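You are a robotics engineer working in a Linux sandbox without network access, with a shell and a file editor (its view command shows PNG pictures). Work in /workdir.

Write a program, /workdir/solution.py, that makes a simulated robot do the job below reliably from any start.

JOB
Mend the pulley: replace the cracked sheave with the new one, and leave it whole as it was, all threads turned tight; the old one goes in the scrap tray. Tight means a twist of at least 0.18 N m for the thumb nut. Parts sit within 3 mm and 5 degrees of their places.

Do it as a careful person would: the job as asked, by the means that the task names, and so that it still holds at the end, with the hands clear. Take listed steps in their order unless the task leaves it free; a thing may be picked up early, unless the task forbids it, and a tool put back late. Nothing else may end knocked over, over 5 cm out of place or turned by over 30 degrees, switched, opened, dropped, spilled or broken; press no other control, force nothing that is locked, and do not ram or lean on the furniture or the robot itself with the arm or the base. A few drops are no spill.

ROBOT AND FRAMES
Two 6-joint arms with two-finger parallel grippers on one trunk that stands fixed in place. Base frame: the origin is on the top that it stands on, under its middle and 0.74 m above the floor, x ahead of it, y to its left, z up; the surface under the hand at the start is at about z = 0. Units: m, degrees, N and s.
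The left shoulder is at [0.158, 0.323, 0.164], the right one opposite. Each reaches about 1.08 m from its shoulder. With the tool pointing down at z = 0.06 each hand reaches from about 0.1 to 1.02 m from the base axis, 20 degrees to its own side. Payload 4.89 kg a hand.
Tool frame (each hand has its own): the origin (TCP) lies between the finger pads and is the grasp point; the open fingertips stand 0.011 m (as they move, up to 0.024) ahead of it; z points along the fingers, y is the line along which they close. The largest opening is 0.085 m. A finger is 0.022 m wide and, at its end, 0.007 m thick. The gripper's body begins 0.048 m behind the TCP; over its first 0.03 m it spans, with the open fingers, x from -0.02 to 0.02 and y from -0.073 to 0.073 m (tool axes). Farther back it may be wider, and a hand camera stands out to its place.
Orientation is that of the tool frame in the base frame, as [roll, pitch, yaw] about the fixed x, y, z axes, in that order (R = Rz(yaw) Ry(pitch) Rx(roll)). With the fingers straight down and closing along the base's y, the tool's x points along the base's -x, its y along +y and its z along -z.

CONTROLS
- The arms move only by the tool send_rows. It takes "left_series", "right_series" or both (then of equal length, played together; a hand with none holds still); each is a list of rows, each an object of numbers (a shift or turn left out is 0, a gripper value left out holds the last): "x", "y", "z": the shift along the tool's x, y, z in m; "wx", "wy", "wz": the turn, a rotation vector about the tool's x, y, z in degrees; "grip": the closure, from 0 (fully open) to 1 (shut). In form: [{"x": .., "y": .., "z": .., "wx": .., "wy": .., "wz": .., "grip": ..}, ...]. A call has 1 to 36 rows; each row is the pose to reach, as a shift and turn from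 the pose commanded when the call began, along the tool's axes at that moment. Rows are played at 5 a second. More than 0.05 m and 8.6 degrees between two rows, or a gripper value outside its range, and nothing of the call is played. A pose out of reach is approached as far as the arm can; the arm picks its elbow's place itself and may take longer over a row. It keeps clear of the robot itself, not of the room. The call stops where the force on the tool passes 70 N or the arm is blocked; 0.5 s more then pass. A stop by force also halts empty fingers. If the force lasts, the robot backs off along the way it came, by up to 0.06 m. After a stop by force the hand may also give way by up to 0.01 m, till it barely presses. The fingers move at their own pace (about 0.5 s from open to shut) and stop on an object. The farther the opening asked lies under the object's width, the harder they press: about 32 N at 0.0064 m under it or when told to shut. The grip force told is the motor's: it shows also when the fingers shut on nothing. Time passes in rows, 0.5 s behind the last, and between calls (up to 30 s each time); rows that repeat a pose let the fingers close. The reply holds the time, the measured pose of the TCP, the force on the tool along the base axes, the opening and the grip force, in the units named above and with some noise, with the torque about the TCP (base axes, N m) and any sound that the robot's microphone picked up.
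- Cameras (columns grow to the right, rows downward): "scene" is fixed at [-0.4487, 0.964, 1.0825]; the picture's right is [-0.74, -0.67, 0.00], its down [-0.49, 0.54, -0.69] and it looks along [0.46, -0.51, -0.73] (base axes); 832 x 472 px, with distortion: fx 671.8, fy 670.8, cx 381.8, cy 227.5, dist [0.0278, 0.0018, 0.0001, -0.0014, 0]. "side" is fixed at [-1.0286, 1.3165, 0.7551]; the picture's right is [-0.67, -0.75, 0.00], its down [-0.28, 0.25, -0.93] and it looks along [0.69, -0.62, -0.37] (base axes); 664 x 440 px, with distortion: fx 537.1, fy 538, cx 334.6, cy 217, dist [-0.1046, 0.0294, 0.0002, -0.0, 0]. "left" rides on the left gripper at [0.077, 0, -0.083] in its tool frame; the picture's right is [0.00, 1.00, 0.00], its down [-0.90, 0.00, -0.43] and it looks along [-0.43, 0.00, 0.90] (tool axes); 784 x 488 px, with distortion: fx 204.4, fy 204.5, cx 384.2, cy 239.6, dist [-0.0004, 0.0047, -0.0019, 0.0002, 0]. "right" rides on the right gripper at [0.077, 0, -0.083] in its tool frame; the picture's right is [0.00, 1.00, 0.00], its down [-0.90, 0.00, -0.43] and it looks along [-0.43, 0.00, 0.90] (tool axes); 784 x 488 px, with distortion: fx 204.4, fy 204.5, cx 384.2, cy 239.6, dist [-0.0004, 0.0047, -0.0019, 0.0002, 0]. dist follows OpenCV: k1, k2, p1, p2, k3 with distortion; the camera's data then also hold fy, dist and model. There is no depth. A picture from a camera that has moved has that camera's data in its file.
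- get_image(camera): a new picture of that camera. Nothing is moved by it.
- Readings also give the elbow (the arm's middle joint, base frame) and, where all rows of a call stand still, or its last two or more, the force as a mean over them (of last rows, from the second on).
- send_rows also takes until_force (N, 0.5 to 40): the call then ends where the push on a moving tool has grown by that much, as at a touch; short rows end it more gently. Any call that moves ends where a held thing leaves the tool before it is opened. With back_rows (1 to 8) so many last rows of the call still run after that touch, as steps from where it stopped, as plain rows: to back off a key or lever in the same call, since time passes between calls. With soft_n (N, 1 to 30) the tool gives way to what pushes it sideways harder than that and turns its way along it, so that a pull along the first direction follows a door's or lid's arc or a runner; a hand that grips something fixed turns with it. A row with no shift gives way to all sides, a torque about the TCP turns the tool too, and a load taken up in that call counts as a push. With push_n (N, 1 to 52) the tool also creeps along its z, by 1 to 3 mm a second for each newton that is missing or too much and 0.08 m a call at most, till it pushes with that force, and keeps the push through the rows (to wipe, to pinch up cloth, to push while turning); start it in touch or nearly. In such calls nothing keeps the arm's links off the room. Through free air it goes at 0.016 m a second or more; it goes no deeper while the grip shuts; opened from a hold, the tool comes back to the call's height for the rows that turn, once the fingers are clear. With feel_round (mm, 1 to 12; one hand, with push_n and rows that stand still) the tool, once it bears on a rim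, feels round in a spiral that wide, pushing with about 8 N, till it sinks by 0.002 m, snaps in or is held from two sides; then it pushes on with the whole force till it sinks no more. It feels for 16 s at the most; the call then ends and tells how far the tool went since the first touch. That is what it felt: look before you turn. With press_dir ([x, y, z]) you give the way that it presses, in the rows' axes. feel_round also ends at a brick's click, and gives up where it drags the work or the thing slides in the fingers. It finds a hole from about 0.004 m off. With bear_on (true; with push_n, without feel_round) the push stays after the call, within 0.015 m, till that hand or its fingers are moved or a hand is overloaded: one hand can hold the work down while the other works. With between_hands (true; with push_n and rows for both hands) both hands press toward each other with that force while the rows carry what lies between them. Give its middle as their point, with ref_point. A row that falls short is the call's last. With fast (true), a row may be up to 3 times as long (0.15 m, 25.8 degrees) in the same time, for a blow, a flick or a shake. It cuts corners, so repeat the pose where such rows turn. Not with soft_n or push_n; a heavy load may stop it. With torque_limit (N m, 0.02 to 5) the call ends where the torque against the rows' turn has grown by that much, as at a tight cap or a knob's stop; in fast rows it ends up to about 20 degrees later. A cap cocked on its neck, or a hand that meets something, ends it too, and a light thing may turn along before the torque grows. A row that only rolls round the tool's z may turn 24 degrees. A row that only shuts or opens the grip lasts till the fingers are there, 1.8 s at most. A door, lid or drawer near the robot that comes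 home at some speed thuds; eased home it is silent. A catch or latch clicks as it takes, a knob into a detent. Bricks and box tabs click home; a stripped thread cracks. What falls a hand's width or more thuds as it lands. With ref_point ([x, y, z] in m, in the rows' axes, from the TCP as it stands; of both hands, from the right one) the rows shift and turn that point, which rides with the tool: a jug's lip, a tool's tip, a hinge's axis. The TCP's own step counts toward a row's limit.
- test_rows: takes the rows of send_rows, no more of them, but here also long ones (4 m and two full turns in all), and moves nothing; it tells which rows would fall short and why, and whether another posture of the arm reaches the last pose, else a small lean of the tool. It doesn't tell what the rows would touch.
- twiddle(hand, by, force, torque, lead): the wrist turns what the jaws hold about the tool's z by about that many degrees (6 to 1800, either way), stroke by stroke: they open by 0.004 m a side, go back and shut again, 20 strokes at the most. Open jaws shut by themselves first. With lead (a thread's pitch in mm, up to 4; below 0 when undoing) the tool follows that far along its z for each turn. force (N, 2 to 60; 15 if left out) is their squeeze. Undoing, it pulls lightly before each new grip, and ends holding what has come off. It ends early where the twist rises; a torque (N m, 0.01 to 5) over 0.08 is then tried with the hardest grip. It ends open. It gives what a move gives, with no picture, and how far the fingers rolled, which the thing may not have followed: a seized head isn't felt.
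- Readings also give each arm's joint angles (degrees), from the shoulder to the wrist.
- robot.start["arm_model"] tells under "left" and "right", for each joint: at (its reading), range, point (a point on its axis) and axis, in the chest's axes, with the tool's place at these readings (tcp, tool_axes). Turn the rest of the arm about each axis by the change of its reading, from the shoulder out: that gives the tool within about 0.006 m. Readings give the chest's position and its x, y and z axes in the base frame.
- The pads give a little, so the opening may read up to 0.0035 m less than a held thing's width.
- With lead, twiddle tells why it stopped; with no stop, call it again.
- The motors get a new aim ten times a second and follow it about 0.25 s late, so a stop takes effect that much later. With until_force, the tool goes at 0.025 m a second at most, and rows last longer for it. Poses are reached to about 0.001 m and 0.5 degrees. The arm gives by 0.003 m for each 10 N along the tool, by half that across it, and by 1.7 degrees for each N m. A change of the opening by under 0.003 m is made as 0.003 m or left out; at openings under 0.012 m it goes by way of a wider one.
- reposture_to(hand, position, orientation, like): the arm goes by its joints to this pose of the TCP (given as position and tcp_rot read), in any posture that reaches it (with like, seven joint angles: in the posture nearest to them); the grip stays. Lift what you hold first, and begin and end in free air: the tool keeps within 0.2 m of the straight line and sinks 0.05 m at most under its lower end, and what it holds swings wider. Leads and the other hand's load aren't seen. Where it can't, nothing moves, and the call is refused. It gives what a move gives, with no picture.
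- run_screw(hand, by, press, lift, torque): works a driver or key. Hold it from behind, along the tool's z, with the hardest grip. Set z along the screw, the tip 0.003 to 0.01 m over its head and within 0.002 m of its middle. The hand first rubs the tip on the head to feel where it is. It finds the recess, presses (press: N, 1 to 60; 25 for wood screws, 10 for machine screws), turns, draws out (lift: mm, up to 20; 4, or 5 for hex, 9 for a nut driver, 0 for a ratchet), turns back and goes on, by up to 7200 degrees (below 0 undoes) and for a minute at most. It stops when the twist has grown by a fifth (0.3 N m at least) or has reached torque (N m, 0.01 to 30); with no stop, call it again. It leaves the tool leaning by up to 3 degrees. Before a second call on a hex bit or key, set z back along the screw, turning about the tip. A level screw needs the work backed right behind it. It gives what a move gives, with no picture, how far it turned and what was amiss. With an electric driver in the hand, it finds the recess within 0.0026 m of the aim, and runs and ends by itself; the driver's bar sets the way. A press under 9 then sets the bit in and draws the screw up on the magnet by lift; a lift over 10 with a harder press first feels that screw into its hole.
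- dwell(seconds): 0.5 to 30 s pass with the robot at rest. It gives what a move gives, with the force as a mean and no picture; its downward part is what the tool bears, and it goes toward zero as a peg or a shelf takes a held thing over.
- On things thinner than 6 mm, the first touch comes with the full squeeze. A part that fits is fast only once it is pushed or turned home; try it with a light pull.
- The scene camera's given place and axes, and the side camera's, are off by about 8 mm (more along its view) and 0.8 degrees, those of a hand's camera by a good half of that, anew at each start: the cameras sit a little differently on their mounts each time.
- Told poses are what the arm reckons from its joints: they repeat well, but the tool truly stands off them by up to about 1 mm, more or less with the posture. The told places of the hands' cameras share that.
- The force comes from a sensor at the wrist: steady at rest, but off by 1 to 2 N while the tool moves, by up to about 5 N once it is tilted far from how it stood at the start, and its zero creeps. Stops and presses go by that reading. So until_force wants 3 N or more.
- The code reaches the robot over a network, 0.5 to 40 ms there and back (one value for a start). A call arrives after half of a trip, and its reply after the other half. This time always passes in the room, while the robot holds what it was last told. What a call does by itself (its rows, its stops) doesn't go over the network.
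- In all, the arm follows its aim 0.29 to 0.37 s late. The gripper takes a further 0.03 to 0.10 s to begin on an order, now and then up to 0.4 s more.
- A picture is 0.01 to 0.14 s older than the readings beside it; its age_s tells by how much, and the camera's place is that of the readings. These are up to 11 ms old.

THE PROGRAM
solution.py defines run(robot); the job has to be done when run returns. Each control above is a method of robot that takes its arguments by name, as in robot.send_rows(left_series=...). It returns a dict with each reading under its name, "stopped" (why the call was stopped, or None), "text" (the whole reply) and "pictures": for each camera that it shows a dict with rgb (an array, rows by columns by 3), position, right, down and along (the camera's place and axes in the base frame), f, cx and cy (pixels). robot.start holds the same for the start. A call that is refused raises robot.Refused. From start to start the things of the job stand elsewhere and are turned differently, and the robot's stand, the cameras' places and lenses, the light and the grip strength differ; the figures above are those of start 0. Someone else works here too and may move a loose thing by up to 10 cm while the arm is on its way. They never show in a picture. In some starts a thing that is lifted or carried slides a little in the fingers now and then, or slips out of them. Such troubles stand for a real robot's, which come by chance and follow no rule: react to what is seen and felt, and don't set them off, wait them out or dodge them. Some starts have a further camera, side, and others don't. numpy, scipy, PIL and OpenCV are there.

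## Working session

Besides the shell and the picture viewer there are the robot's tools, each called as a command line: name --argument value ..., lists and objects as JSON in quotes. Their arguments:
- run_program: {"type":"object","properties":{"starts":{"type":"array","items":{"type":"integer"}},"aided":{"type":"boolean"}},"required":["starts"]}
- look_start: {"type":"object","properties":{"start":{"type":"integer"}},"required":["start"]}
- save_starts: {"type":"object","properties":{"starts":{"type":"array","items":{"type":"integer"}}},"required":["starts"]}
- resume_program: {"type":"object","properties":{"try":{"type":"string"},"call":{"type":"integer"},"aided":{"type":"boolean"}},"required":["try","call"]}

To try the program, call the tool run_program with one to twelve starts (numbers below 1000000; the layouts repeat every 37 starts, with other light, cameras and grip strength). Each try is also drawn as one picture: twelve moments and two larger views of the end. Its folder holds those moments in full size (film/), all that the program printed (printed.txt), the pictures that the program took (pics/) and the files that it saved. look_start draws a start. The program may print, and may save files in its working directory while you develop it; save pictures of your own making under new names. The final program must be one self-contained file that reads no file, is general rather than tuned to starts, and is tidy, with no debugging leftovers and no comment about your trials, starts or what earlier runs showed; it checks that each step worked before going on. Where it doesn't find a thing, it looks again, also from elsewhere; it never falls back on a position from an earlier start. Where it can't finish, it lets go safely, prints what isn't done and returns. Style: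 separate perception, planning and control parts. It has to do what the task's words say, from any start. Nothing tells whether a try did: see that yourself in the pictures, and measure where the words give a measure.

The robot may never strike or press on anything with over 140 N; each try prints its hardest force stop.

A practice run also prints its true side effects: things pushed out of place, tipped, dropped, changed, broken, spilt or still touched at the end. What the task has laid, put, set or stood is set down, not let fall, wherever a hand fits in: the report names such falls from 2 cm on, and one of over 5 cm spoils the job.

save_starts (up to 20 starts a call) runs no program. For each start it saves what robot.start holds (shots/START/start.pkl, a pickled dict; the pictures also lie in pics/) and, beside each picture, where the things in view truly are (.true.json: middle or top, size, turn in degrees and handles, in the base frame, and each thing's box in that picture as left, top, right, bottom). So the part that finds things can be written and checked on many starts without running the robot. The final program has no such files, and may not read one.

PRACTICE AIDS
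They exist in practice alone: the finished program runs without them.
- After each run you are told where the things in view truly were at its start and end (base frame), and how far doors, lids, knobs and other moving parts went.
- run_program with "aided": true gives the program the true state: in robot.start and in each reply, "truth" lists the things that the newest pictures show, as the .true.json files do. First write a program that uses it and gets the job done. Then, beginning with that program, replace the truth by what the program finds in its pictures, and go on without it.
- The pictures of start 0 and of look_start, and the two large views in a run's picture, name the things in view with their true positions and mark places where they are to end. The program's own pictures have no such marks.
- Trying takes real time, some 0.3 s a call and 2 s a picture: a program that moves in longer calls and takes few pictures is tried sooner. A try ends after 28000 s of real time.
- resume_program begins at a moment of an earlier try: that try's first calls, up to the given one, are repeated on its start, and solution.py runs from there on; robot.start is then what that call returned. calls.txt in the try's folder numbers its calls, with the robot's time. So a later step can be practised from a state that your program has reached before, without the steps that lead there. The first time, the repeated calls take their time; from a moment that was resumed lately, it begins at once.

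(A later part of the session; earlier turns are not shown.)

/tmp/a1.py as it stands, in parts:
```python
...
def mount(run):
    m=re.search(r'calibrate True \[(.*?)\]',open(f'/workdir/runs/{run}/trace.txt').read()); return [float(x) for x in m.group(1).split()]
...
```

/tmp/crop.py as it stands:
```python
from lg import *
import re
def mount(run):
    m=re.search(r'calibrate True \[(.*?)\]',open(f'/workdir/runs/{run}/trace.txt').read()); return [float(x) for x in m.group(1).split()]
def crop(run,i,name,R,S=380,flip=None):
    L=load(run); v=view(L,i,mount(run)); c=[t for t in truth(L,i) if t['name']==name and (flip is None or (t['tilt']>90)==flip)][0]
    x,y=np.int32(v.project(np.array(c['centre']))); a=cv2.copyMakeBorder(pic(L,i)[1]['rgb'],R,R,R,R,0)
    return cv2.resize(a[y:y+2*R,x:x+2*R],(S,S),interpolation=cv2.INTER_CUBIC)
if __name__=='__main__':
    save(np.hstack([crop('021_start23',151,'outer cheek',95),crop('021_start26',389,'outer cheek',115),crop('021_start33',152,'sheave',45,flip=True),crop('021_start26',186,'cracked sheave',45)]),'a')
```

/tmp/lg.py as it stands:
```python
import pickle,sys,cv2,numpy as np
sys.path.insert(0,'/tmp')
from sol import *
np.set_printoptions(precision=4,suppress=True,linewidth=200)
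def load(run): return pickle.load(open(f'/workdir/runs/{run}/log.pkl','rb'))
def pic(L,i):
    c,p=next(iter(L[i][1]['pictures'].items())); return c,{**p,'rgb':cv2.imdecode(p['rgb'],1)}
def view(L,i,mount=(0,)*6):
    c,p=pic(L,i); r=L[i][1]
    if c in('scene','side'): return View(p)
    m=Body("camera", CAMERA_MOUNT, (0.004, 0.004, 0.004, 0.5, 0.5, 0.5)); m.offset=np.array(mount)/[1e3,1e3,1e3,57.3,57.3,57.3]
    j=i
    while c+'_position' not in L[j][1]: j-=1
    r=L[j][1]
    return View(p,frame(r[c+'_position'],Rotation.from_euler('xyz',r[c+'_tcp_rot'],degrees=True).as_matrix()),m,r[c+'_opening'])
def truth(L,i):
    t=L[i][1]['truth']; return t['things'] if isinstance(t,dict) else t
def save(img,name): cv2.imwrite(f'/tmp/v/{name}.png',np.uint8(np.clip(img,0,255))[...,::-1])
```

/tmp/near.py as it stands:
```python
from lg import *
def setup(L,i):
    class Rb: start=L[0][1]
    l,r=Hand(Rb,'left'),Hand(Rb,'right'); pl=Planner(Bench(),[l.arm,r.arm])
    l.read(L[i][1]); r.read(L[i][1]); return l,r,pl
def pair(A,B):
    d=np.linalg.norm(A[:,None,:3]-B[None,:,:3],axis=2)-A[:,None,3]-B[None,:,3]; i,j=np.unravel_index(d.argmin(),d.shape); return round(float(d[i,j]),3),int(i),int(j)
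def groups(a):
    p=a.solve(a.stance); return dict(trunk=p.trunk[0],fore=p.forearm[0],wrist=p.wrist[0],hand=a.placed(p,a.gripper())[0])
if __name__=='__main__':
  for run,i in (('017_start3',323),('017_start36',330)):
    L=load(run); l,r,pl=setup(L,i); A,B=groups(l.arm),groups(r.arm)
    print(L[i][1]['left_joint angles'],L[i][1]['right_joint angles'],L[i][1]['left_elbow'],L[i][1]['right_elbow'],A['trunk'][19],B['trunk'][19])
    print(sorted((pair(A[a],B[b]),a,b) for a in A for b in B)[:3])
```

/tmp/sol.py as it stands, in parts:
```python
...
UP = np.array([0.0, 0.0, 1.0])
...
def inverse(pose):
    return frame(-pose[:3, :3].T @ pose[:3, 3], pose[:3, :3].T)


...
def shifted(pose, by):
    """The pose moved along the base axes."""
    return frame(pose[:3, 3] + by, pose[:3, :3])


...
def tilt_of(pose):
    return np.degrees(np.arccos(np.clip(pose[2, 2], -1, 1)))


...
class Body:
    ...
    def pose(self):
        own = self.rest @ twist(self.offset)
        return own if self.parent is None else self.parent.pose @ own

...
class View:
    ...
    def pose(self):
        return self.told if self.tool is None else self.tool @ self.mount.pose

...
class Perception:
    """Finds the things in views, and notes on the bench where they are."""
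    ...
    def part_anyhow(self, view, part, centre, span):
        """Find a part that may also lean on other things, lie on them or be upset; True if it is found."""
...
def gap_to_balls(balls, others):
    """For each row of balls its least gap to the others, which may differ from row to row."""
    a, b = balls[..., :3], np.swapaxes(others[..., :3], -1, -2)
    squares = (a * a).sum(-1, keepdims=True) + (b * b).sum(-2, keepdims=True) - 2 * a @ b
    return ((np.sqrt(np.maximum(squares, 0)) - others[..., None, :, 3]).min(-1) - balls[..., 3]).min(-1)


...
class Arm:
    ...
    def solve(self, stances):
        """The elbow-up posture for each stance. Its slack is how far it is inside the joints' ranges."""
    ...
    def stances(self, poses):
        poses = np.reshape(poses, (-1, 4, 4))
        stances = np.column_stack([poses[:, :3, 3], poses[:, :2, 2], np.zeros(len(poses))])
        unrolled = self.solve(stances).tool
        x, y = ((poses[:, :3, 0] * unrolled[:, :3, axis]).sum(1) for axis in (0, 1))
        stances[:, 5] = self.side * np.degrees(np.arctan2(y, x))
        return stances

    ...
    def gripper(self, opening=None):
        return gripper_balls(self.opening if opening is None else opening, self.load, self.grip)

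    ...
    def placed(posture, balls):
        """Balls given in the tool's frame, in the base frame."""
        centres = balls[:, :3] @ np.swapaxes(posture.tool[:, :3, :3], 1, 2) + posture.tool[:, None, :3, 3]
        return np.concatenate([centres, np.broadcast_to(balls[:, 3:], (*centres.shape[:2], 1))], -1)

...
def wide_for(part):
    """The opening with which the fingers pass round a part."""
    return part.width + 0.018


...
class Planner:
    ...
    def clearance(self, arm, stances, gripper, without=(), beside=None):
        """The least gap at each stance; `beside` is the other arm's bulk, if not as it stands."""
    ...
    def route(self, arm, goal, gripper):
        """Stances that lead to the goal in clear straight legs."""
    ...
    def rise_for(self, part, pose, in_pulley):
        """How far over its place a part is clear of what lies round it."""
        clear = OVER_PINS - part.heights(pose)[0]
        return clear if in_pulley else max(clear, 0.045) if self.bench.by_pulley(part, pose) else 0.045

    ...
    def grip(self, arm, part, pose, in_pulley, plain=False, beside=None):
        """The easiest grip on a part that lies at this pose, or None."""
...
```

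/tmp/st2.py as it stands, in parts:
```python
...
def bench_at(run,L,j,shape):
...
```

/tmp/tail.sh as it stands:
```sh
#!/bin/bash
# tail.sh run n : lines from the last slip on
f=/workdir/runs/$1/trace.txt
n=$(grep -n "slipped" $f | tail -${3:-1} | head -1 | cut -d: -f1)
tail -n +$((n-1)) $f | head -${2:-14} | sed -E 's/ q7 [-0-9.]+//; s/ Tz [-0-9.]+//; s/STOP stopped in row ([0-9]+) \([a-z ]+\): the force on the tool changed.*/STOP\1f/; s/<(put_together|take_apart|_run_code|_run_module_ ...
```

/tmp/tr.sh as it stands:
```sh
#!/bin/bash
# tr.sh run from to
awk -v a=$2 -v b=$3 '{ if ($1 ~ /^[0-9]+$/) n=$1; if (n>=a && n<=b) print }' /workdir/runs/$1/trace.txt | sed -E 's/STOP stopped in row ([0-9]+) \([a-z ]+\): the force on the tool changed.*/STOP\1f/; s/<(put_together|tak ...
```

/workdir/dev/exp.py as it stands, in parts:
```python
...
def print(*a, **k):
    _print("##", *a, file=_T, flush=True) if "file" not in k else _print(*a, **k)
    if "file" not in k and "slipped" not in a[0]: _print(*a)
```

run_program --starts '[1,13,30,37,5,10,16,19,25,31]' --aided true

```text
start 1: the program ran to its end; ended at 731 s after 395 calls; force stops 0; side effects: none; picture: runs/031_start1/film.png
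truly, at the start (base frame, m): pulley shell middle [0.121, 0.102, 0.037], turned -94.0 degrees; sheave middle [-0.072, 0.277, 0.007], turned 116.0 degrees; middle plate middle [0.12, 0.081, 0.039], turned -94.0 degrees; outer cheek middle [0.12, 0.081, 0.055], turned -94.0 degrees; thumb nut middle [0.123, 0.127, 0.066], turned -94.0 degrees; thumb nut middle [0.117, 0.035, 0.066], turned -94.0 degrees; leaflet middle [0.386, 0.199, 0.133], turned -93.0 degrees
truly, at the end (base frame, m): pulley shell middle [0.142, 0.101, 0.037], turned -89.0 degrees; sheave middle [0.143, 0.081, 0.019], turned 104.0 degrees; middle plate middle [0.143, 0.081, 0.039], turned -90.0 degrees; sheave middle [0.143, 0.081, 0.043], turned -152.0 degrees; outer cheek middle [0.142, 0.081, 0.056], turned -89.0 degrees; thumb nut middle [0.143, 0.034, 0.067], turned 8.0 degrees; cracked sheave middle [0.116, -0.174, 0.011], turned -90.0 degrees; scrap top [0.117, -0.19, 0.004], turned -90.0 degrees; scrap tray middle [0.117, -0.19, 0.015], turned -90.0 degrees
Mishap: the outer cheek slipped from the fingers.
Mishap: the upper sheave slipped from the fingers.
Mishap: the upper sheave slipped from the fingers.
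Mishap: the upper sheave slipped from the fingers.
Mishap: the middle plate slipped from the fingers.
Mishap: the middle plate slipped from the fingers.
Mishap: the new sheave slipped from the fingers.
Mishap: the new sheave slipped from the fingers.
Mishap: the middle plate slipped from the fingers.
Mishap: the second thumb nut slipped from the fingers.
Mishap: the right hand finds no free way.
Mishap: the right hand finds no free way.
Mishap: the right hand finds no free way.
Mishap: the right hand finds no free way.
Mishap: the right hand finds no free way.
Stopped: the right hand finds no free way. Not done: put the pulley together with the new sheave; turn the thumb nuts tight; leave the pulley in its place and check it.

start 13: the program ran to its end; ended at 1065 s after 597 calls; force stops 0; side effects: none; picture: runs/031_start13/film.png
truly, at the start (base frame, m): pulley shell middle [0.175, 0.153, 0.037], turned -93.0 degrees; sheave middle [0.16, 0.522, 0.007], turned -55.0 degrees; middle plate middle [0.173, 0.133, 0.039], turned -93.0 degrees; sheave middle [0.173, 0.133, 0.043], turned -93.0 degrees; outer cheek middle [0.173, 0.133, 0.055], turned -93.0 degrees; thumb nut middle [0.176, 0.178, 0.066], turned -93.0 degrees; thumb nut middle [0.171, 0.087, 0.066], turned -93.0 degrees; cracked sheave middle [0.173, 0.133, 0.019], turned -93.0 degrees; scrap top [0.167, -0.14, 0.004], turned -90.0 degrees; leaflet middle [0.452, 0.19, 0.133], turned -93.0 degrees; scrap tray middle [0.167, -0.14, 0.015], turned -90.0 degrees
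truly, at the end (base frame, m): pulley shell middle [0.173, 0.154, 0.037], turned -94.0 degrees; sheave middle [0.172, 0.133, 0.019], turned 156.0 degrees; middle plate middle [0.173, 0.133, 0.039], turned -94.0 degrees; sheave middle [0.173, 0.133, 0.043], turned -94.0 degrees; outer cheek middle [0.172, 0.133, 0.055], turned -94.0 degrees; thumb nut middle [0.175, 0.179, 0.066], turned 20.0 degrees; thumb nut middle [0.169, 0.087, 0.066], turned -115.0 degrees; cracked sheave middle [0.169, -0.12, 0.011], turned -90.0 degrees; scrap top [0.167, -0.14, 0.004], turned -90.0 degrees; scrap tray middle [0.167, -0.14, 0.015], turned -90.0 degrees
Mishap: the new sheave slipped from the fingers.
Mishap: the first thumb nut slipped from the fingers.
Mishap: the first thumb nut slipped from the fingers.
Mishap: the first thumb nut slipped from the fingers.
Mishap: the outer cheek slipped from the fingers.
Mishap: the outer cheek slipped from the fingers.
Mishap: the middle plate slipped from the fingers.
Mishap: the middle plate slipped from the fingers.
Mishap: the middle plate slipped from the fingers.
Mishap: the lower sheave slipped from the fingers.
Mishap: the new sheave slipped from the fingers.
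Mishap: the new sheave slipped from the fingers.
Mishap: the outer cheek slipped from the fingers.
The first thumb nut is tight: 0.29 N m.
The second thumb nut is tight: 0.29 N m.
The pulley is mended.

start 30: the program ran to its end; ended at 1242 s after 691 calls; force stops 0; side effects: none; picture: runs/031_start30/film.png
truly, at the start (base frame, m): pulley shell middle [0.143, 0.17, 0.037], turned -77.0 degrees; sheave middle [-0.076, 0.44, 0.007], turned 96.0 degrees; middle plate middle [0.148, 0.15, 0.039], turned -77.0 degrees; sheave middle [0.148, 0.15, 0.043], turned -77.0 degrees; outer cheek middle [0.148, 0.15, 0.055], turned -77.0 degrees; thumb nut middle [0.137, 0.194, 0.066], turned -77.0 degrees; thumb nut middle [0.158, 0.105, 0.066], turned -77.0 degrees; cracked sheave middle [0.148, 0.15, 0.019], turned -77.0 degrees; scrap top [0.117, -0.14, 0.004], turned -90.0 degrees; leaflet middle [0.384, 0.123, 0.133], turned -87.0 degrees; scrap tray middle [0.117, -0.14, 0.015], turned -90.0 degrees
truly, at the end (base frame, m): pulley shell middle [0.142, 0.17, 0.037], turned -77.0 degrees; sheave middle [0.147, 0.149, 0.019], turned 102.0 degrees; middle plate middle [0.148, 0.149, 0.039], turned -77.0 degrees; sheave middle [0.147, 0.149, 0.043], turned -78.0 degrees; outer cheek middle [0.148, 0.149, 0.055], turned -77.0 degrees; thumb nut middle [0.137, 0.194, 0.066], turned 170.0 degrees; thumb nut middle [0.158, 0.105, 0.066], turned -84.0 degrees; cracked sheave middle [0.118, -0.12, 0.011], turned -90.0 degrees; scrap top [0.117, -0.14, 0.004], turned -90.0 degrees; scrap tray middle [0.117, -0.14, 0.015], turned -90.0 degrees; leaflet middle [0.384, 0.123, 0.133], turned -87.0 degrees
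Mishap: the left hand fell short.
Mishap: the new sheave slipped from the fingers.
Mishap: the new sheave slipped from the fingers.
Mishap: the first thumb nut slipped from the fingers.
Mishap: the upper sheave slipped from the fingers.
Mishap: the outer cheek slipped from the fingers.
Mishap: the first thumb nut slipped from the fingers.
Mishap: the second thumb nut slipped from the fingers.
Mishap: the second thumb nut slipped from the fingers.
Mishap: the second thumb nut slipped from the fingers.
The first thumb nut is tight: 0.32 N m.
The second thumb nut is tight: 0.28 N m.
The pulley is mended.

start 37: the program ran to its end; ended at 231 s after 113 calls; force stops 0; side effects: none; picture: runs/031_start37/film.png
truly, at the start (base frame, m): pulley shell middle [0.12, 0.159, 0.037], turned -55.0 degrees; sheave middle [-0.051, 0.469, 0.007], turned 10.0 degrees; middle plate middle [0.132, 0.142, 0.039], turned -55.0 degrees; sheave middle [0.132, 0.142, 0.043], turned -55.0 degrees; outer cheek middle [0.132, 0.142, 0.055], turned -55.0 degrees; thumb nut middle [0.105, 0.18, 0.066], turned -55.0 degrees; thumb nut middle [0.159, 0.105, 0.066], turned -55.0 degrees; cracked sheave middle [0.132, 0.142, 0.019], turned -55.0 degrees; scrap top [0.117, -0.14, 0.004], turned -90.0 degrees; leaflet middle [0.396, 0.212, 0.133], turned -89.0 degrees; scrap tray middle [0.117, -0.14, 0.015], turned -90.0 degrees
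truly, at the end (base frame, m): 
Mishap: the new sheave slipped from the fingers.
Mishap: the new sheave slipped from the fingers.
Mishap: the left hand fell short.
Mishap: the left hand fell short.
Mishap: the left hand fell short.
Mishap: the left hand fell short.
Stopped: the left hand fell short. Not done: find the things; take the pulley apart; put the cracked sheave in the scrap tray; put the pulley together with the new sheave; turn the thumb nuts tight; leave the pulley in its place and check it.
Mishap: the left hand fell short.
Mishap: the left hand fell short.
Mishap: the left hand fell short.
Mishap: the left hand fell short.
The hands couldn't be taken clear: the left hand fell short.

start 5: the program ran to its end; ended at 1061 s after 569 calls; force stops 0; side effects: none; picture: runs/031_start5/film.png
truly, at the start (base frame, m): pulley shell middle [0.317, 0.225, 0.037], turned -52.0 degrees; sheave middle [0.2, 0.487, 0.007], turned 159.0 degrees; middle plate middle [0.329, 0.208, 0.039], turned -52.0 degrees; sheave middle [0.329, 0.208, 0.043], turned -52.0 degrees; outer cheek middle [0.329, 0.208, 0.055], turned -52.0 degrees; thumb nut middle [0.301, 0.245, 0.066], turned -52.0 degrees; thumb nut middle [0.357, 0.172, 0.066], turned -52.0 degrees; cracked sheave middle [0.329, 0.208, 0.019], turned -52.0 degrees; scrap top [0.317, -0.14, 0.004], turned -90.0 degrees; leaflet middle [0.552, 0.222, 0.133], turned -85.0 degrees; scrap tray middle [0.317, -0.14, 0.015], turned -90.0 degrees
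truly, at the end (base frame, m): pulley shell middle [0.317, 0.224, 0.037], turned -52.0 degrees; sheave middle [0.33, 0.208, 0.019], turned 138.0 degrees; middle plate middle [0.33, 0.208, 0.039], turned -52.0 degrees; sheave middle [0.33, 0.208, 0.043], turned -52.0 degrees; outer cheek middle [0.33, 0.208, 0.055], turned -52.0 degrees; thumb nut middle [0.302, 0.244, 0.066], turned -79.0 degrees; thumb nut middle [0.358, 0.172, 0.066], turned -109.0 degrees; cracked sheave middle [0.319, -0.14, 0.011], turned -90.0 degrees; scrap top [0.317, -0.14, 0.004], turned -90.0 degrees; scrap tray middle [0.317, -0.14, 0.015], turned -90.0 degrees
Mishap: the new sheave slipped from the fingers.
Mishap: the new sheave slipped from the fingers.
Mishap: the first thumb nut slipped from the fingers.
Mishap: the outer cheek slipped from the fingers.
Mishap: the outer cheek slipped from the fingers.
Mishap: the outer cheek slipped from the fingers.
Mishap: the upper sheave slipped from the fingers.
Mishap: the middle plate slipped from the fingers.
Mishap: the first thumb nut slipped from the fingers.
Mishap: the first thumb nut slipped from the fingers.
The first thumb nut is tight: 0.30 N m.
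The second thumb nut is tight: 0.30 N m.
The pulley is mended.

start 10: the program ran to its end; ended at 1071 s after 600 calls; force stops 0; side effects: none; picture: runs/031_start10/film.png
truly, at the start (base frame, m): pulley shell middle [0.293, 0.138, 0.037], turned -74.0 degrees; sheave middle [0.337, 0.423, 0.007], turned 122.0 degrees; middle plate middle [0.299, 0.118, 0.039], turned -74.0 degrees; sheave middle [0.299, 0.118, 0.043], turned -74.0 degrees; outer cheek middle [0.299, 0.118, 0.055], turned -74.0 degrees; thumb nut middle [0.286, 0.162, 0.066], turned -74.0 degrees; thumb nut middle [0.312, 0.074, 0.066], turned -74.0 degrees; cracked sheave middle [0.299, 0.118, 0.019], turned -74.0 degrees; scrap top [0.317, -0.14, 0.004], turned -90.0 degrees; leaflet middle [0.57, 0.08, 0.133], turned -93.0 degrees; scrap tray middle [0.317, -0.14, 0.015], turned -90.0 degrees
truly, at the end (base frame, m): pulley shell middle [0.293, 0.138, 0.037], turned -74.0 degrees; sheave middle [0.299, 0.118, 0.019], turned 93.0 degrees; middle plate middle [0.299, 0.118, 0.039], turned -74.0 degrees; sheave middle [0.299, 0.118, 0.043], turned -72.0 degrees; outer cheek middle [0.299, 0.117, 0.055], turned -74.0 degrees; thumb nut middle [0.286, 0.162, 0.066], turned 66.0 degrees; thumb nut middle [0.311, 0.074, 0.066], turned -151.0 degrees; cracked sheave middle [0.319, -0.138, 0.011], turned -88.0 degrees; scrap top [0.317, -0.14, 0.004], turned -90.0 degrees; scrap tray middle [0.317, -0.14, 0.015], turned -90.0 degrees; leaflet middle [0.57, 0.08, 0.133], turned -93.0 degrees
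Mishap: the first thumb nut slipped from the fingers.
Mishap: the first thumb nut slipped from the fingers.
Mishap: the lower sheave slipped from the fingers.
Mishap: the new sheave slipped from the fingers.
Mishap: the new sheave slipped from the fingers.
Mishap: the middle plate slipped from the fingers.
Mishap: the middle plate slipped from the fingers.
Mishap: the middle plate slipped from the fingers.
Mishap: the outer cheek slipped from the fingers.
Mishap: the outer cheek slipped from the fingers.
Mishap: the outer cheek slipped from the fingers.
The first thumb nut is tight: 0.27 N m.
The second thumb nut is tight: 0.36 N m.
The pulley is mended.

start 16: the program ran to its end; ended at 965 s after 528 calls; force stops 0; side effects: none; picture: runs/031_start16/film.png
truly, at the start (base frame, m): pulley shell middle [0.327, 0.14, 0.037], turned -122.0 degrees; sheave middle [0.176, 0.366, 0.007], turned 149.0 degrees; middle plate middle [0.315, 0.122, 0.039], turned -122.0 degrees; sheave middle [0.315, 0.122, 0.043], turned -122.0 degrees; outer cheek middle [0.315, 0.122, 0.055], turned -122.0 degrees; thumb nut middle [0.34, 0.161, 0.066], turned -122.0 degrees; thumb nut middle [0.291, 0.084, 0.066], turned -122.0 degrees; cracked sheave middle [0.315, 0.122, 0.019], turned -122.0 degrees; scrap top [0.317, -0.14, 0.004], turned -90.0 degrees; leaflet middle [0.558, 0.124, 0.133], turned -92.0 degrees; scrap tray middle [0.317, -0.14, 0.015], turned -90.0 degrees
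truly, at the end (base frame, m): pulley shell middle [0.327, 0.14, 0.037], turned -122.0 degrees; sheave middle [0.316, 0.122, 0.019], turned 75.0 degrees; middle plate middle [0.316, 0.123, 0.039], turned -122.0 degrees; outer cheek middle [0.315, 0.122, 0.055], turned -122.0 degrees; thumb nut middle [0.34, 0.161, 0.066], turned -146.0 degrees; thumb nut middle [0.291, 0.084, 0.066], turned 110.0 degrees; cracked sheave middle [0.317, -0.141, 0.011], turned 5.0 degrees; scrap top [0.317, -0.14, 0.004], turned -90.0 degrees; scrap tray middle [0.317, -0.14, 0.015], turned -90.0 degrees
Mishap: the outer cheek slipped from the fingers.
Mishap: the outer cheek slipped from the fingers.
Mishap: the outer cheek slipped from the fingers.
Mishap: the middle plate slipped from the fingers.
Mishap: the lower sheave slipped from the fingers.
Mishap: the lower sheave slipped from the fingers.
Mishap: the middle plate slipped from the fingers.
The first thumb nut is tight: 0.29 N m.
The second thumb nut is tight: 0.31 N m.
The pulley is mended.

start 19: the program ran to its end; ended at 1043 s after 561 calls; force stops 0; side effects: none; picture: runs/031_start19/film.png
truly, at the start (base frame, m): pulley shell middle [0.269, 0.157, 0.037], turned -41.0 degrees; sheave middle [0.258, 0.352, 0.007], turned 118.0 degrees; middle plate middle [0.285, 0.144, 0.039], turned -41.0 degrees; sheave middle [0.285, 0.144, 0.043], turned -41.0 degrees; outer cheek middle [0.285, 0.144, 0.055], turned -41.0 degrees; thumb nut middle [0.25, 0.174, 0.066], turned -41.0 degrees; thumb nut middle [0.32, 0.114, 0.066], turned -41.0 degrees; cracked sheave middle [0.285, 0.144, 0.019], turned -41.0 degrees; scrap top [0.267, -0.19, 0.004], turned -90.0 degrees; leaflet middle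 [0.561, 0.032, 0.133], turned -90.0 degrees; scrap tray middle [0.267, -0.19, 0.015], turned -90.0 degrees
truly, at the end (base frame, m): pulley shell middle [0.269, 0.157, 0.037], turned -41.0 degrees; sheave middle [0.284, 0.144, 0.019], turned 157.0 degrees; middle plate middle [0.284, 0.144, 0.039], turned -41.0 degrees; sheave middle [0.285, 0.143, 0.043], turned -45.0 degrees; outer cheek middle [0.285, 0.144, 0.055], turned -41.0 degrees; thumb nut middle [0.25, 0.174, 0.066], turned 59.0 degrees; thumb nut middle [0.319, 0.113, 0.066], turned -16.0 degrees; cracked sheave middle [0.268, -0.191, 0.011], turned -91.0 degrees; scrap top [0.267, -0.19, 0.004], turned -90.0 degrees; scrap tray middle [0.267, -0.19, 0.015], turned -90.0 degrees; leaflet middle [0.561, 0.032, 0.133], turned -90.0 degrees
Mishap: the first thumb nut slipped from the fingers.
Mishap: the first thumb nut slipped from the fingers.
Mishap: the outer cheek slipped from the fingers.
Mishap: the upper sheave slipped from the fingers.
Mishap: the middle plate slipped from the fingers.
Mishap: the middle plate slipped from the fingers.
Mishap: the lower sheave slipped from the fingers.
Mishap: the upper sheave slipped from the fingers.
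Mishap: the outer cheek slipped from the fingers.
The first thumb nut is tight: 0.27 N m.
The second thumb nut is tight: 0.27 N m.
The pulley is mended.

start 25: the program ran to its end; ended at 949 s after 518 calls; force stops 0; side effects: none; picture: runs/031_start25/film.png
truly, at the start (base frame, m): pulley shell middle [0.292, 0.121, 0.037], turned -86.0 degrees; sheave middle [0.251, 0.505, 0.007], turned 97.0 degrees; middle plate middle [0.294, 0.1, 0.039], turned -86.0 degrees; outer cheek middle [0.294, 0.1, 0.055], turned -86.0 degrees; thumb nut middle [0.291, 0.146, 0.066], turned -86.0 degrees; thumb nut middle [0.297, 0.054, 0.066], turned -86.0 degrees; scrap top [0.267, -0.14, 0.004], turned -90.0 degrees; leaflet middle [0.537, 0.078, 0.133], turned -82.0 degrees; scrap tray middle [0.267, -0.14, 0.015], turned -90.0 degrees
truly, at the end (base frame, m): pulley shell middle [0.293, 0.121, 0.037], turned -87.0 degrees; sheave middle [0.294, 0.1, 0.019], turned -161.0 degrees; middle plate middle [0.294, 0.1, 0.039], turned -87.0 degrees; sheave middle [0.294, 0.1, 0.043], turned -89.0 degrees; outer cheek middle [0.294, 0.1, 0.055], turned -87.0 degrees; thumb nut middle [0.291, 0.146, 0.066], turned 5.0 degrees; thumb nut middle [0.296, 0.054, 0.066], turned -76.0 degrees; cracked sheave middle [0.267, -0.14, 0.011], turned -119.0 degrees; scrap top [0.267, -0.14, 0.004], turned -90.0 degrees; scrap tray middle [0.267, -0.14, 0.015], turned -90.0 degrees; leaflet middle [0.537, 0.078, 0.133], turned -82.0 degrees
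Mishap: the second thumb nut slipped from the fingers.
Mishap: the upper sheave slipped from the fingers.
Mishap: the fingers met something on their way to the upper sheave.
Mishap: the upper sheave slipped from the fingers.
Mishap: the first thumb nut slipped from the fingers.
Mishap: the second thumb nut slipped from the fingers.
The first thumb nut is tight: 0.29 N m.
The second thumb nut is tight: 0.27 N m.
The pulley is mended.

start 31: the program ran to its end; ended at 1268 s after 708 calls; force stops 0; side effects: none; picture: runs/031_start31/film.png
truly, at the start (base frame, m): pulley shell middle [0.311, 0.087, 0.037], turned -82.0 degrees; sheave middle [0.288, 0.367, 0.007], turned -109.0 degrees; middle plate middle [0.314, 0.066, 0.039], turned -82.0 degrees; sheave middle [0.314, 0.066, 0.043], turned -82.0 degrees; outer cheek middle [0.314, 0.066, 0.055], turned -82.0 degrees; thumb nut middle [0.308, 0.112, 0.066], turned -82.0 degrees; thumb nut middle [0.32, 0.021, 0.066], turned -82.0 degrees; cracked sheave middle [0.314, 0.066, 0.019], turned -82.0 degrees; scrap top [0.317, -0.14, 0.004], turned -90.0 degrees; leaflet middle [0.586, 0.125, 0.133], turned -95.0 degrees; scrap tray middle [0.317, -0.14, 0.015], turned -90.0 degrees
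truly, at the end (base frame, m): pulley shell middle [0.31, 0.087, 0.037], turned -82.0 degrees; sheave middle [0.313, 0.067, 0.019], turned -72.0 degrees; middle plate middle [0.313, 0.067, 0.039], turned -83.0 degrees; sheave middle [0.313, 0.067, 0.043], turned -118.0 degrees; outer cheek middle [0.313, 0.067, 0.055], turned -82.0 degrees; thumb nut middle [0.307, 0.113, 0.066], turned 59.0 degrees; thumb nut middle [0.319, 0.021, 0.066], turned -106.0 degrees; cracked sheave middle [0.317, -0.138, 0.011], turned -144.0 degrees; scrap top [0.317, -0.14, 0.004], turned -90.0 degrees; scrap tray middle [0.317, -0.14, 0.015], turned -90.0 degrees
Mishap: the new sheave slipped from the fingers.
Mishap: the first thumb nut slipped from the fingers.
Mishap: the first thumb nut slipped from the fingers.
Mishap: the second thumb nut slipped from the fingers.
Mishap: the second thumb nut didn't come to stand where it should.
Mishap: the second thumb nut didn't come to stand where it should.
Mishap: the second thumb nut didn't come to stand where it should.
Mishap: the outer cheek slipped from the fingers.
Mishap: the outer cheek slipped from the fingers.
Mishap: the lower sheave slipped from the fingers.
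Mishap: the lower sheave slipped from the fingers.
Mishap: the lower sheave slipped from the fingers.
Mishap: the new sheave slipped from the fingers.
Mishap: the middle plate slipped from the fingers.
Mishap: the middle plate slipped from the fingers.
Mishap: the middle plate slipped from the fingers.
Mishap: the upper sheave slipped from the fingers.
Mishap: the first thumb nut slipped from the fingers.
Mishap: the second thumb nut slipped from the fingers.
Mishap: the second thumb nut slipped from the fingers.
The first thumb nut is tight: 0.28 N m.
The second thumb nut is tight: 0.31 N m.
The pulley is mended.
```

```bash
cd /tmp; bash /tmp/tr.sh 031_start37 78 113 175 | grep -v "^ sight\|^ part" | cut -c1-200; grep -c . /workdir/runs/031_start37/trace.txt
```

```text
78 l open_to<back_off<survey 1 t195 [-0.0636,0.4704,0.079] q7 151.1 F [0.16,-0.29,0.44] Tz 0.0 op 0.012  
79 l go<retreat<back_off<survey 2 t196 [-0.063,0.4698,0.0382] q7 151.4 F [0.1,-0.1,0.6] Tz 0.03 op 0.012  
80 l come_up<back_off<survey 1 t197 [-0.0628,0.4698,0.0487] q7 151.3 F [0.5,-0.5,0.7] Tz 0.0 op 0.012  
81 l come_up<back_off<survey 1 t198 [-0.0625,0.47,0.0582] q7 151.3 F [0.2,-0.5,0.3] Tz 0.01 op 0.012  
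82 l come_up<back_off<survey 1 t199 [-0.0626,0.4697,0.0685] q7 151.3 F [0.4,0.2,0.2] Tz -0.02 op 0.012  
83 l come_up<back_off<survey 1 t200 [-0.0625,0.47,0.0762] q7 151.3 F [0.4,0.0,0.4] Tz -0.02 op 0.012  
84 l come_up<back_off<survey 1 t201 [-0.0625,0.47,0.0762] q7 151.3 F [0.3,-0.3,0.4] Tz 0.01 op 0.012  ["left hand out of reach,approached as far as the arm can: row 1 (row 1: 
85 l go<travel<view_of<inspect 5 t203 [-0.0749,0.497,0.0798] q7 150.9 F [0.1,0.0,0.5] Tz -0.02 op 0.0852  ['left hand out of reach,approached as far as the arm can: row 2 (row
## Mishap: the left hand fell short.
86 l open_to<back_off<survey 1 t204 [-0.0749,0.497,0.0798] q7 150.9 F [0.27,-0.16,0.45] Tz -0.01 op 0.0852  
87 l go<retreat<back_off<survey 1 t205 [-0.0699,0.4863,0.0787] q7 150.9 F [-0.1,-0.2,0.5] Tz 0.01 op 0.0852  ["left hand out of reach,approached as far as the arm can: row 1 (
88 l come_up<back_off<survey 1 t206 [-0.07,0.4863,0.079] q7 150.9 F [0.0,0.0,0.5] Tz 0.0 op 0.0852  ["left hand out of reach,approached as far as the arm can: row 1 (row 1: th
89 l go<travel<view_of<inspect 6 t208 [-0.0749,0.4951,0.0799] q7 150.5 F [0.5,-0.6,0.4] Tz 0.03 op 0.0852  ['left hand out of reach,approached as far as the arm can: row 1 (ro
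## Mishap: the left hand fell short.
90 l open_to<back_off<survey 1 t208 [-0.0748,0.4951,0.0798] q7 150.5 F [0.24,-0.41,0.44] Tz 0.03 op 0.0852  
91 l go<retreat<back_off<survey 1 t209 [-0.0702,0.4872,0.0788] q7 150.9 F [0.2,0.0,0.2] Tz 0.0 op 0.0852  
92 l come_up<back_off<survey 1 t210 [-0.0703,0.4871,0.0798] q7 150.9 F [-0.1,0.3,0.4] Tz -0.02 op 0.0852  ["left hand out of reach,approached as far as the arm can: row 1 (row
93 l go<travel<view_of<inspect 14 t212 [-0.0713,0.488,0.0809] q7 150.5 F [0.1,-0.1,0.5] Tz -0.01 op 0.0852  ["left hand out of reach,approached as far as the arm can: row 1 (r
## Mishap: the left hand fell short.
94 l open_to<back_off<survey 1 t213 [-0.0712,0.488,0.0808] q7 150.5 F [0.05,-0.12,0.51] Tz 0.0 op 0.0852  
95 l go<retreat<back_off<survey 1 t214 [-0.07,0.4873,0.0799] q7 150.9 F [0.3,-0.1,0.4] Tz 0.0 op 0.0852  
96 l come_up<back_off<survey 1 t214 [-0.07,0.4873,0.08] q7 150.9 F [-0.1,0.0,0.7] Tz 0.0 op 0.0852  ["left hand out of reach,approached as far as the arm can: row 1 (row 1: th
## Stopped: the left hand fell short. Not done: find the things; take the pulley apart; put the cracked sheave in the scrap tray; put the pulley together with the new sheave; 
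97 l open_to<back_off<leave 1 t215 [-0.07,0.4873,0.08] q7 150.9 F [-0.17,-0.07,0.42] Tz 0.02 op 0.0852  
98 l come_up<back_off<leave 1 t216 [-0.07,0.4873,0.08] q7 150.9 F [-0.1,0.0,0.4] Tz 0.0 op 0.0852  ["left hand out of reach,approached as far as the arm can: row 1 (row 1: the
99 l go<travel<rest<use 10 t219 [-0.07,0.4873,0.08] q7 150.9 F [-0.3,0.2,0.5] Tz -0.01 op 0.0852  ["left hand out of reach,approached as far as the arm can: row 1 (row 1: the 
## Mishap: the left hand fell short.
100 l open_to<back_off<leave 1 t220 [-0.07,0.4874,0.08] q7 150.9 F [-0.16,-0.06,0.43] Tz 0.0 op 0.0852  
101 l go<retreat<back_off<leave 1 t220 [-0.07,0.4873,0.08] q7 150.9 F [-0.15,-0.07,0.43] Tz -0.01 op 0.0852  
102 l come_up<back_off<leave 1 t221 [-0.07,0.4873,0.08] q7 150.9 F [-0.2,0.1,0.3] Tz 0.0 op 0.0852  ["left hand out of reach,approached as far as the arm can: row 1 (row 1: th
103 l go<travel<rest<use 5 t222 [-0.0763,0.4974,0.0851] q7 149.9 F [-0.1,-0.7,-0.1] Tz 0.02 op 0.0852  ['left hand out of reach,approached as far as the arm can: row 1 (row 1:
## Mishap: the left hand fell short.
104 l open_to<back_off<leave 1 t223 [-0.0763,0.4974,0.0851] q7 149.8 F [0.27,-0.53,0.17] Tz 0.0 op 0.0852  
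105 l go<retreat<back_off<leave 1 t224 [-0.0703,0.4875,0.0807] q7 150.9 F [-0.2,0.1,0.6] Tz 0.0 op 0.0852  
106 l come_up<back_off<leave 1 t225 [-0.0703,0.4875,0.0806] q7 151.0 F [0.0,0.2,0.5] Tz -0.01 op 0.0852  ["left hand out of reach,approached as far as the arm can: row 1 (row 
107 l go<travel<rest<use 9 t226 [-0.0703,0.4875,0.0806] q7 151.0 F [0.3,0.2,0.5] Tz -0.01 op 0.0852  ["left hand out of reach,approached as far as the arm can: row 1 (row 1: t
## Mishap: the left hand fell short.
108 l open_to<back_off<leave 1 t226 [-0.0703,0.4875,0.0806] q7 151.0 F [-0.03,0.11,0.43] Tz 0.01 op 0.0852  
109 l go<retreat<back_off<leave 1 t227 [-0.0703,0.4875,0.0806] q7 151.0 F [-0.03,0.09,0.47] Tz 0.0 op 0.0852  
110 l come_up<back_off<leave 1 t228 [-0.0703,0.4875,0.0806] q7 151.0 F [-0.1,-0.1,0.4] Tz 0.01 op 0.0852  ["left hand out of reach,approached as far as the arm can: row 1 (row
111 l go<travel<rest<use 8 t229 [-0.0713,0.4948,0.0876] q7 151.1 F [-0.1,-0.4,0.4] Tz -0.01 op 0.0852  ["left hand out of reach,approached as far as the arm can: row 1 (row 1:
## Mishap: the left hand fell short.
112 l open_to<back_off<leave 1 t230 [-0.0714,0.4947,0.0876] q7 151.1 F [-0.24,-0.5,0.37] Tz 0.0 op 0.0852  
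113 l go<retreat<back_off<leave 1 t231 [-0.0716,0.4935,0.0865] q7 150.7 F [-0.4,-0.3,0.5] Tz 0.0 op 0.0852  ["left hand out of reach,approached as far as the arm can: row 1 (r
## The hands couldn't be taken clear: the left hand fell short.
163
```

```bash
cd /tmp; bash /tmp/tail.sh 031_start1 40 | grep -v "^ sight\|^ part" | cut -c1-150 | head -34
```

```text
381 r go<travel<hover<line_up 5 t698 [0.1398,0.1278,0.119] F [-1.1,-0.4,-0.5] op 0.0376 
## Mishap: the second thumb nut slipped from the fingers.
382 r go<travel<view_of<fell_home 2 t700 [0.1401,0.0994,0.153] F [-0.5,0.5,-0.3] op 0.0848 
383 PIC right look<view_of<fell_home<find_part
 pulley [ 0.1421 0.0818 0.0031 91.113 ] shell 0.67/21 e(-0.3 1.3 0.6 0.1); middl 1.00/5 e(-0.8 1.0 0.1 1.0); sheav 0.00/0 e(-0.9 0.8 24.1); cheek 1.00
384 r go<travel<view_of<inspect 1 t702 [0.1401,0.0998,0.128] F [-0.5,-0.2,-0.6] op 0.0848 
385 PIC right look<view_of<inspect<find_part
 ANYHOW second thumb nut False False [0.14 0.128 0.006] tilt 0 | true [([0.109,0.154,0.01],180),([0.143,0.034,0.067],0)]
386 r go<travel<look_round<find_part 3 t705 [0.1474,0.1013,0.1251] F [-1.2,-0.5,-0.2] op 0.0848 
387 PIC right look<look_round<find_part<run_down
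 ANYHOW second thumb nut False False [0.14 0.128 0.006] tilt 0 | true [([0.109,0.154,0.01],180),([0.143,0.034,0.067],0)]
388 r go<travel<look_round<find_part 13 t711 [0.1655,0.1347,0.1253] F [-0.5,-0.6,0.0] op 0.0848 
389 PIC right look<look_round<find_part<run_down
 ANYHOW second thumb nut True True [0.109 0.155 0.01 ] tilt 180 | true [([0.109,0.154,0.01],180)]
390 r open_to<travel<hover<reach_for 1 t715 [0.1655,0.1347,0.1254] F [-0.78,-0.16,-0.12] op 0.0445 
## Mishap: the right hand finds no free way.
391 r open_to<travel<hover<reach_for 1 t718 [0.1655,0.1347,0.1254] F [-0.8,-0.23,-0.07] op 0.0445 
## Mishap: the right hand finds no free way.
392 r open_to<travel<hover<reach_for 1 t721 [0.1655,0.1347,0.1254] F [-0.82,-0.19,-0.09] op 0.0445 
## Mishap: the right hand finds no free way.
393 r open_to<travel<hover<reach_for 1 t724 [0.1655,0.1347,0.1255] F [-0.85,-0.18,-0.08] op 0.0445 
## Mishap: the right hand finds no free way.
394 r open_to<travel<hover<reach_for 1 t727 [0.1655,0.1347,0.1254] F [-0.88,-0.18,-0.04] op 0.0445 
## Mishap: the right hand finds no free way.
## Stopped: the right hand finds no free way. Not done: put the pulley together with the new sheave; turn the thumb nuts tight; leave the pulley in it
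395 r go<travel<rest<leave 12 t730 [0.3617,-0.2188,0.3399] F [-0.9,-0.1,-0.9] op 0.0445 
```

```bash
cd /tmp; cat > j37.py <<'E'
from near import *
L=load('031_start37')
for i in (66,68,70,72,74,76,77,79,82,83,84,85,87,93,103,111):
    r=L[i][1]
    if 'left_position' not in r: continue
    l,rr,pl=setup(L,i); a=l.arm; po=a.solve(a.stance); hand=a.placed(po,a.gripper())
    g=[gap_to_balls(np.hstack([po.wrist[:,4:],hand]),po.trunk+a.KEPT_OFF),gap_to_balls(hand,po.forearm),gap_to_balls(a.placed(po,pl.open_hand),pl.feet)]
    k=[k for k in r if 'out of reach' in k]
    print(i,r['left_position'],r['left_tcp_rot'],r['left_joint angles'],'slack %.1f'%po.slack[0],np.round(np.ravel(g)*1e3),(k[0]+str(r[k[0]]))[62:190] if k else '')
E
python j37.py
```

```text
66 [-0.0415, 0.8305, 0.3387] [180.0, -0.2, -57.5] [-122.4, -12.2, 0.0, 102.0, 89.5, 90.0, 0.1] slack 45.6 [240. 124. 377.] 
68 [-0.0416, 0.8305, 0.3387] [180.0, -0.2, -57.5] [-122.4, -12.2, 0.0, 102.0, 89.6, 90.0, 0.1] slack 45.6 [240. 124. 377.] 
70 [0.333, 0.357, 0.305] [-179.8, 0.1, -23.8] [-15.4, -35.1, 0.0, 119.9, 84.9, 90.2, 140.8] slack 29.2 [176. 121. 251.] 
72 [-0.0752, 0.4246, 0.1311] [-179.9, 25.4, 164.4] [153.6, -40.5, 0.0, 145.9, 86.0, 106.8, 140.8] slack 14.4 [ 8. 91. 34.] 
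74 [-0.0757, 0.4251, 0.0385] [-180.0, 25.3, 164.4] [153.6, -28.4, 0.0, 157.5, 109.8, 106.6, 140.9] slack 4.4 [11. 91. 21.] 
76 [-0.0629, 0.4701, 0.0385] [179.7, 24.8, 164.3] [164.1, -30.2, 0.0, 157.3, 105.4, 102.4, 150.9] slack 3.9 [  0. 101.  24.] 
77 [-0.063, 0.4711, 0.0789] [179.8, 24.8, 164.3] [164.4, -36.8, 0.0, 152.3, 93.8, 102.4, 151.2] slack 3.5 [  1. 101.  22.] (row 4: the arm would meet the robot's body; short by 0.012 m and 0.0 degrees)
79 [-0.063, 0.4698, 0.0382] [-179.9, 24.9, 164.6] [164.4, -30.0, 0.0, 157.3, 105.6, 102.6, 151.4] slack 3.6 [  1. 101.  24.] 
82 [-0.0626, 0.4697, 0.0685] [-179.8, 24.7, 164.5] [164.4, -35.7, 0.0, 153.7, 96.5, 102.6, 151.3] slack 3.7 [ -2. 101.  21.] 
83 [-0.0625, 0.47, 0.0762] [-179.8, 24.8, 164.5] [164.4, -36.8, 0.0, 152.8, 94.5, 102.6, 151.3] slack 3.5 [ -0. 101.  21.] 
84 [-0.0625, 0.47, 0.0762] [-179.9, 24.8, 164.5] [164.4, -36.7, 0.0, 152.8, 94.5, 102.6, 151.3] slack 3.6 [ -1. 101.  21.] (row 1: the arm would meet the robot's body; short by 0.01 m and 0.0 degrees)
85 [-0.0749, 0.497, 0.0798] [178.2, 19.3, 159.7] [169.6, -37.9, 0.0, 152.2, 96.6, 98.1, 150.9] slack -1.7 [  5. 109.  41.] (row 2: joint 1 at its end (1 is at the shoulder); short by 0.03 m and 7.0 degrees)
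87 [-0.0699, 0.4863, 0.0787] [178.9, 21.4, 161.4] [167.6, -37.8, 0.0, 152.4, 95.5, 99.8, 150.9] slack 0.4 [  1. 105.  32.] (row 1: the arm would meet the robot's body; short by 0.019 m and 4.0 degrees)
93 [-0.0713, 0.488, 0.0809] [178.3, 21.4, 160.5] [168.0, -37.4, 0.0, 151.9, 95.2, 99.6, 150.5] slack 0.1 [  1. 106.  35.] (row 1: the arm would meet the robot's body; short by 0.008 m and 7.0 degrees)
103 [-0.0763, 0.4974, 0.0851] [177.9, 18.8, 158.7] [169.6, -38.7, 0.0, 151.5, 95.6, 97.9, 149.9] slack -1.6 [  4. 109.  43.] (row 1: joint 1 at its end (1 is at the shoulder); short by 0.017 m and 3.0 degrees)
111 [-0.0713, 0.4948, 0.0876] [178.5, 20.3, 159.6] [169.9, -38.6, 0.0, 151.1, 94.1, 98.8, 151.1] slack -1.8 [  1. 107.  38.] (row 1: the arm would meet the robot's body; short by 0.026 m and 5.0 degrees)
```

```bash
cd /tmp; cat > j1.py <<'E'
from st2 import *
from near import setup
run='031_start1'; L=load(run); j=389
b,p,t=bench_at(run,L,j,'nut'); l,r,pl=setup(L,390); pl.bench=b
print([(q.name,q.place) for q in b.parts])
Perception(b).part_anyhow(view(L,j,mount(run)),p,p.pose[:2,3],.12); p.place='loose'; print(p.pose[:3,3],tilt_of(p.pose))
a=r.arm; g=pl.grip(a,p,p.pose,False,False); tool=p.pose@inverse(g); rise=pl.rise_for(p,p.pose,False)
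goal=a.stances(shifted(tool,rise*UP))[0]; print(a.stance,goal,rise, pl.clearance(a,[a.stance,goal],a.gripper(wide_for(p))))
print(pl.route(a,goal,a.gripper(wide_for(p))))
print(pl.clearance(a,np.linspace(a.stance,goal,12),a.gripper(wide_for(p))))
print(l.arm.stance,l.arm.rest)
E
python j1.py;  bash /tmp/tr.sh 031_start37 71 77 120 | grep -v "^ sight\|^ part" | cut -c1-130
```

```text
[('lower sheave', 'loose'), ('middle plate', 'pulley'), ('upper sheave', 'pulley'), ('outer cheek', 'pulley'), ('new sheave', 'gone'), ('first thumb nut', 'pulley'), ('second thumb nut', 'loose')]
71 l go<travel<hover<shove 16 t176 [-0.0467,0.1962,0.3228] q7 140.6 F [0.2,0.2,0.4] Tz -0.01 op 0.0  
72 l go<travel<hover<shove 11 t179 [-0.0752,0.4246,0.1311] q7 140.8 F [0.0,-0.1,0.7] Tz 0.02 op 0.0  
73 l go<slide<come_down<shove 1 t180 [-0.0758,0.4255,0.131] q7 141.0 F [0.1,-0.4,0.5] Tz 0.03 op 0.0  
74 l lower<come_down<shove<reach_for 24 t185 [-0.0757,0.4251,0.0385] q7 140.9 F [-0.1,0.0,0.7] Tz 0.01 op 0.0  
75 l shove<reach_for<take<_take2 30 t192 [-0.0604,0.4798,0.0385] q7 153.4 F [-0.1,-1.2,0.9] Tz 0.04 op 0.0  
76 l go<slide<shove<reach_for 1 t193 [-0.0629,0.4701,0.0385] q7 150.9 F [0.2,0.2,0.7] Tz -0.02 op 0.0  
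77 l go<slide<rise<shove 7 t194 [-0.063,0.4711,0.0789] q7 151.2 F [0.0,-0.1,0.5] Tz 0.01 op 0.0  ["left hand out of reac
## Mishap: the left hand fell short.Traceback (most recent call last):
  File "/tmp/j1.py", line 6, in <module>
    Perception(b).part_anyhow(view(L,j,mount(run)),p,p.pose[:2,3],.12); p.place='loose'; print(p.pose[:3,3],tilt_of(p.pose))
                                                     ^^^^^^
AttributeError: 'NoneType' object has no attribute 'pose'
```

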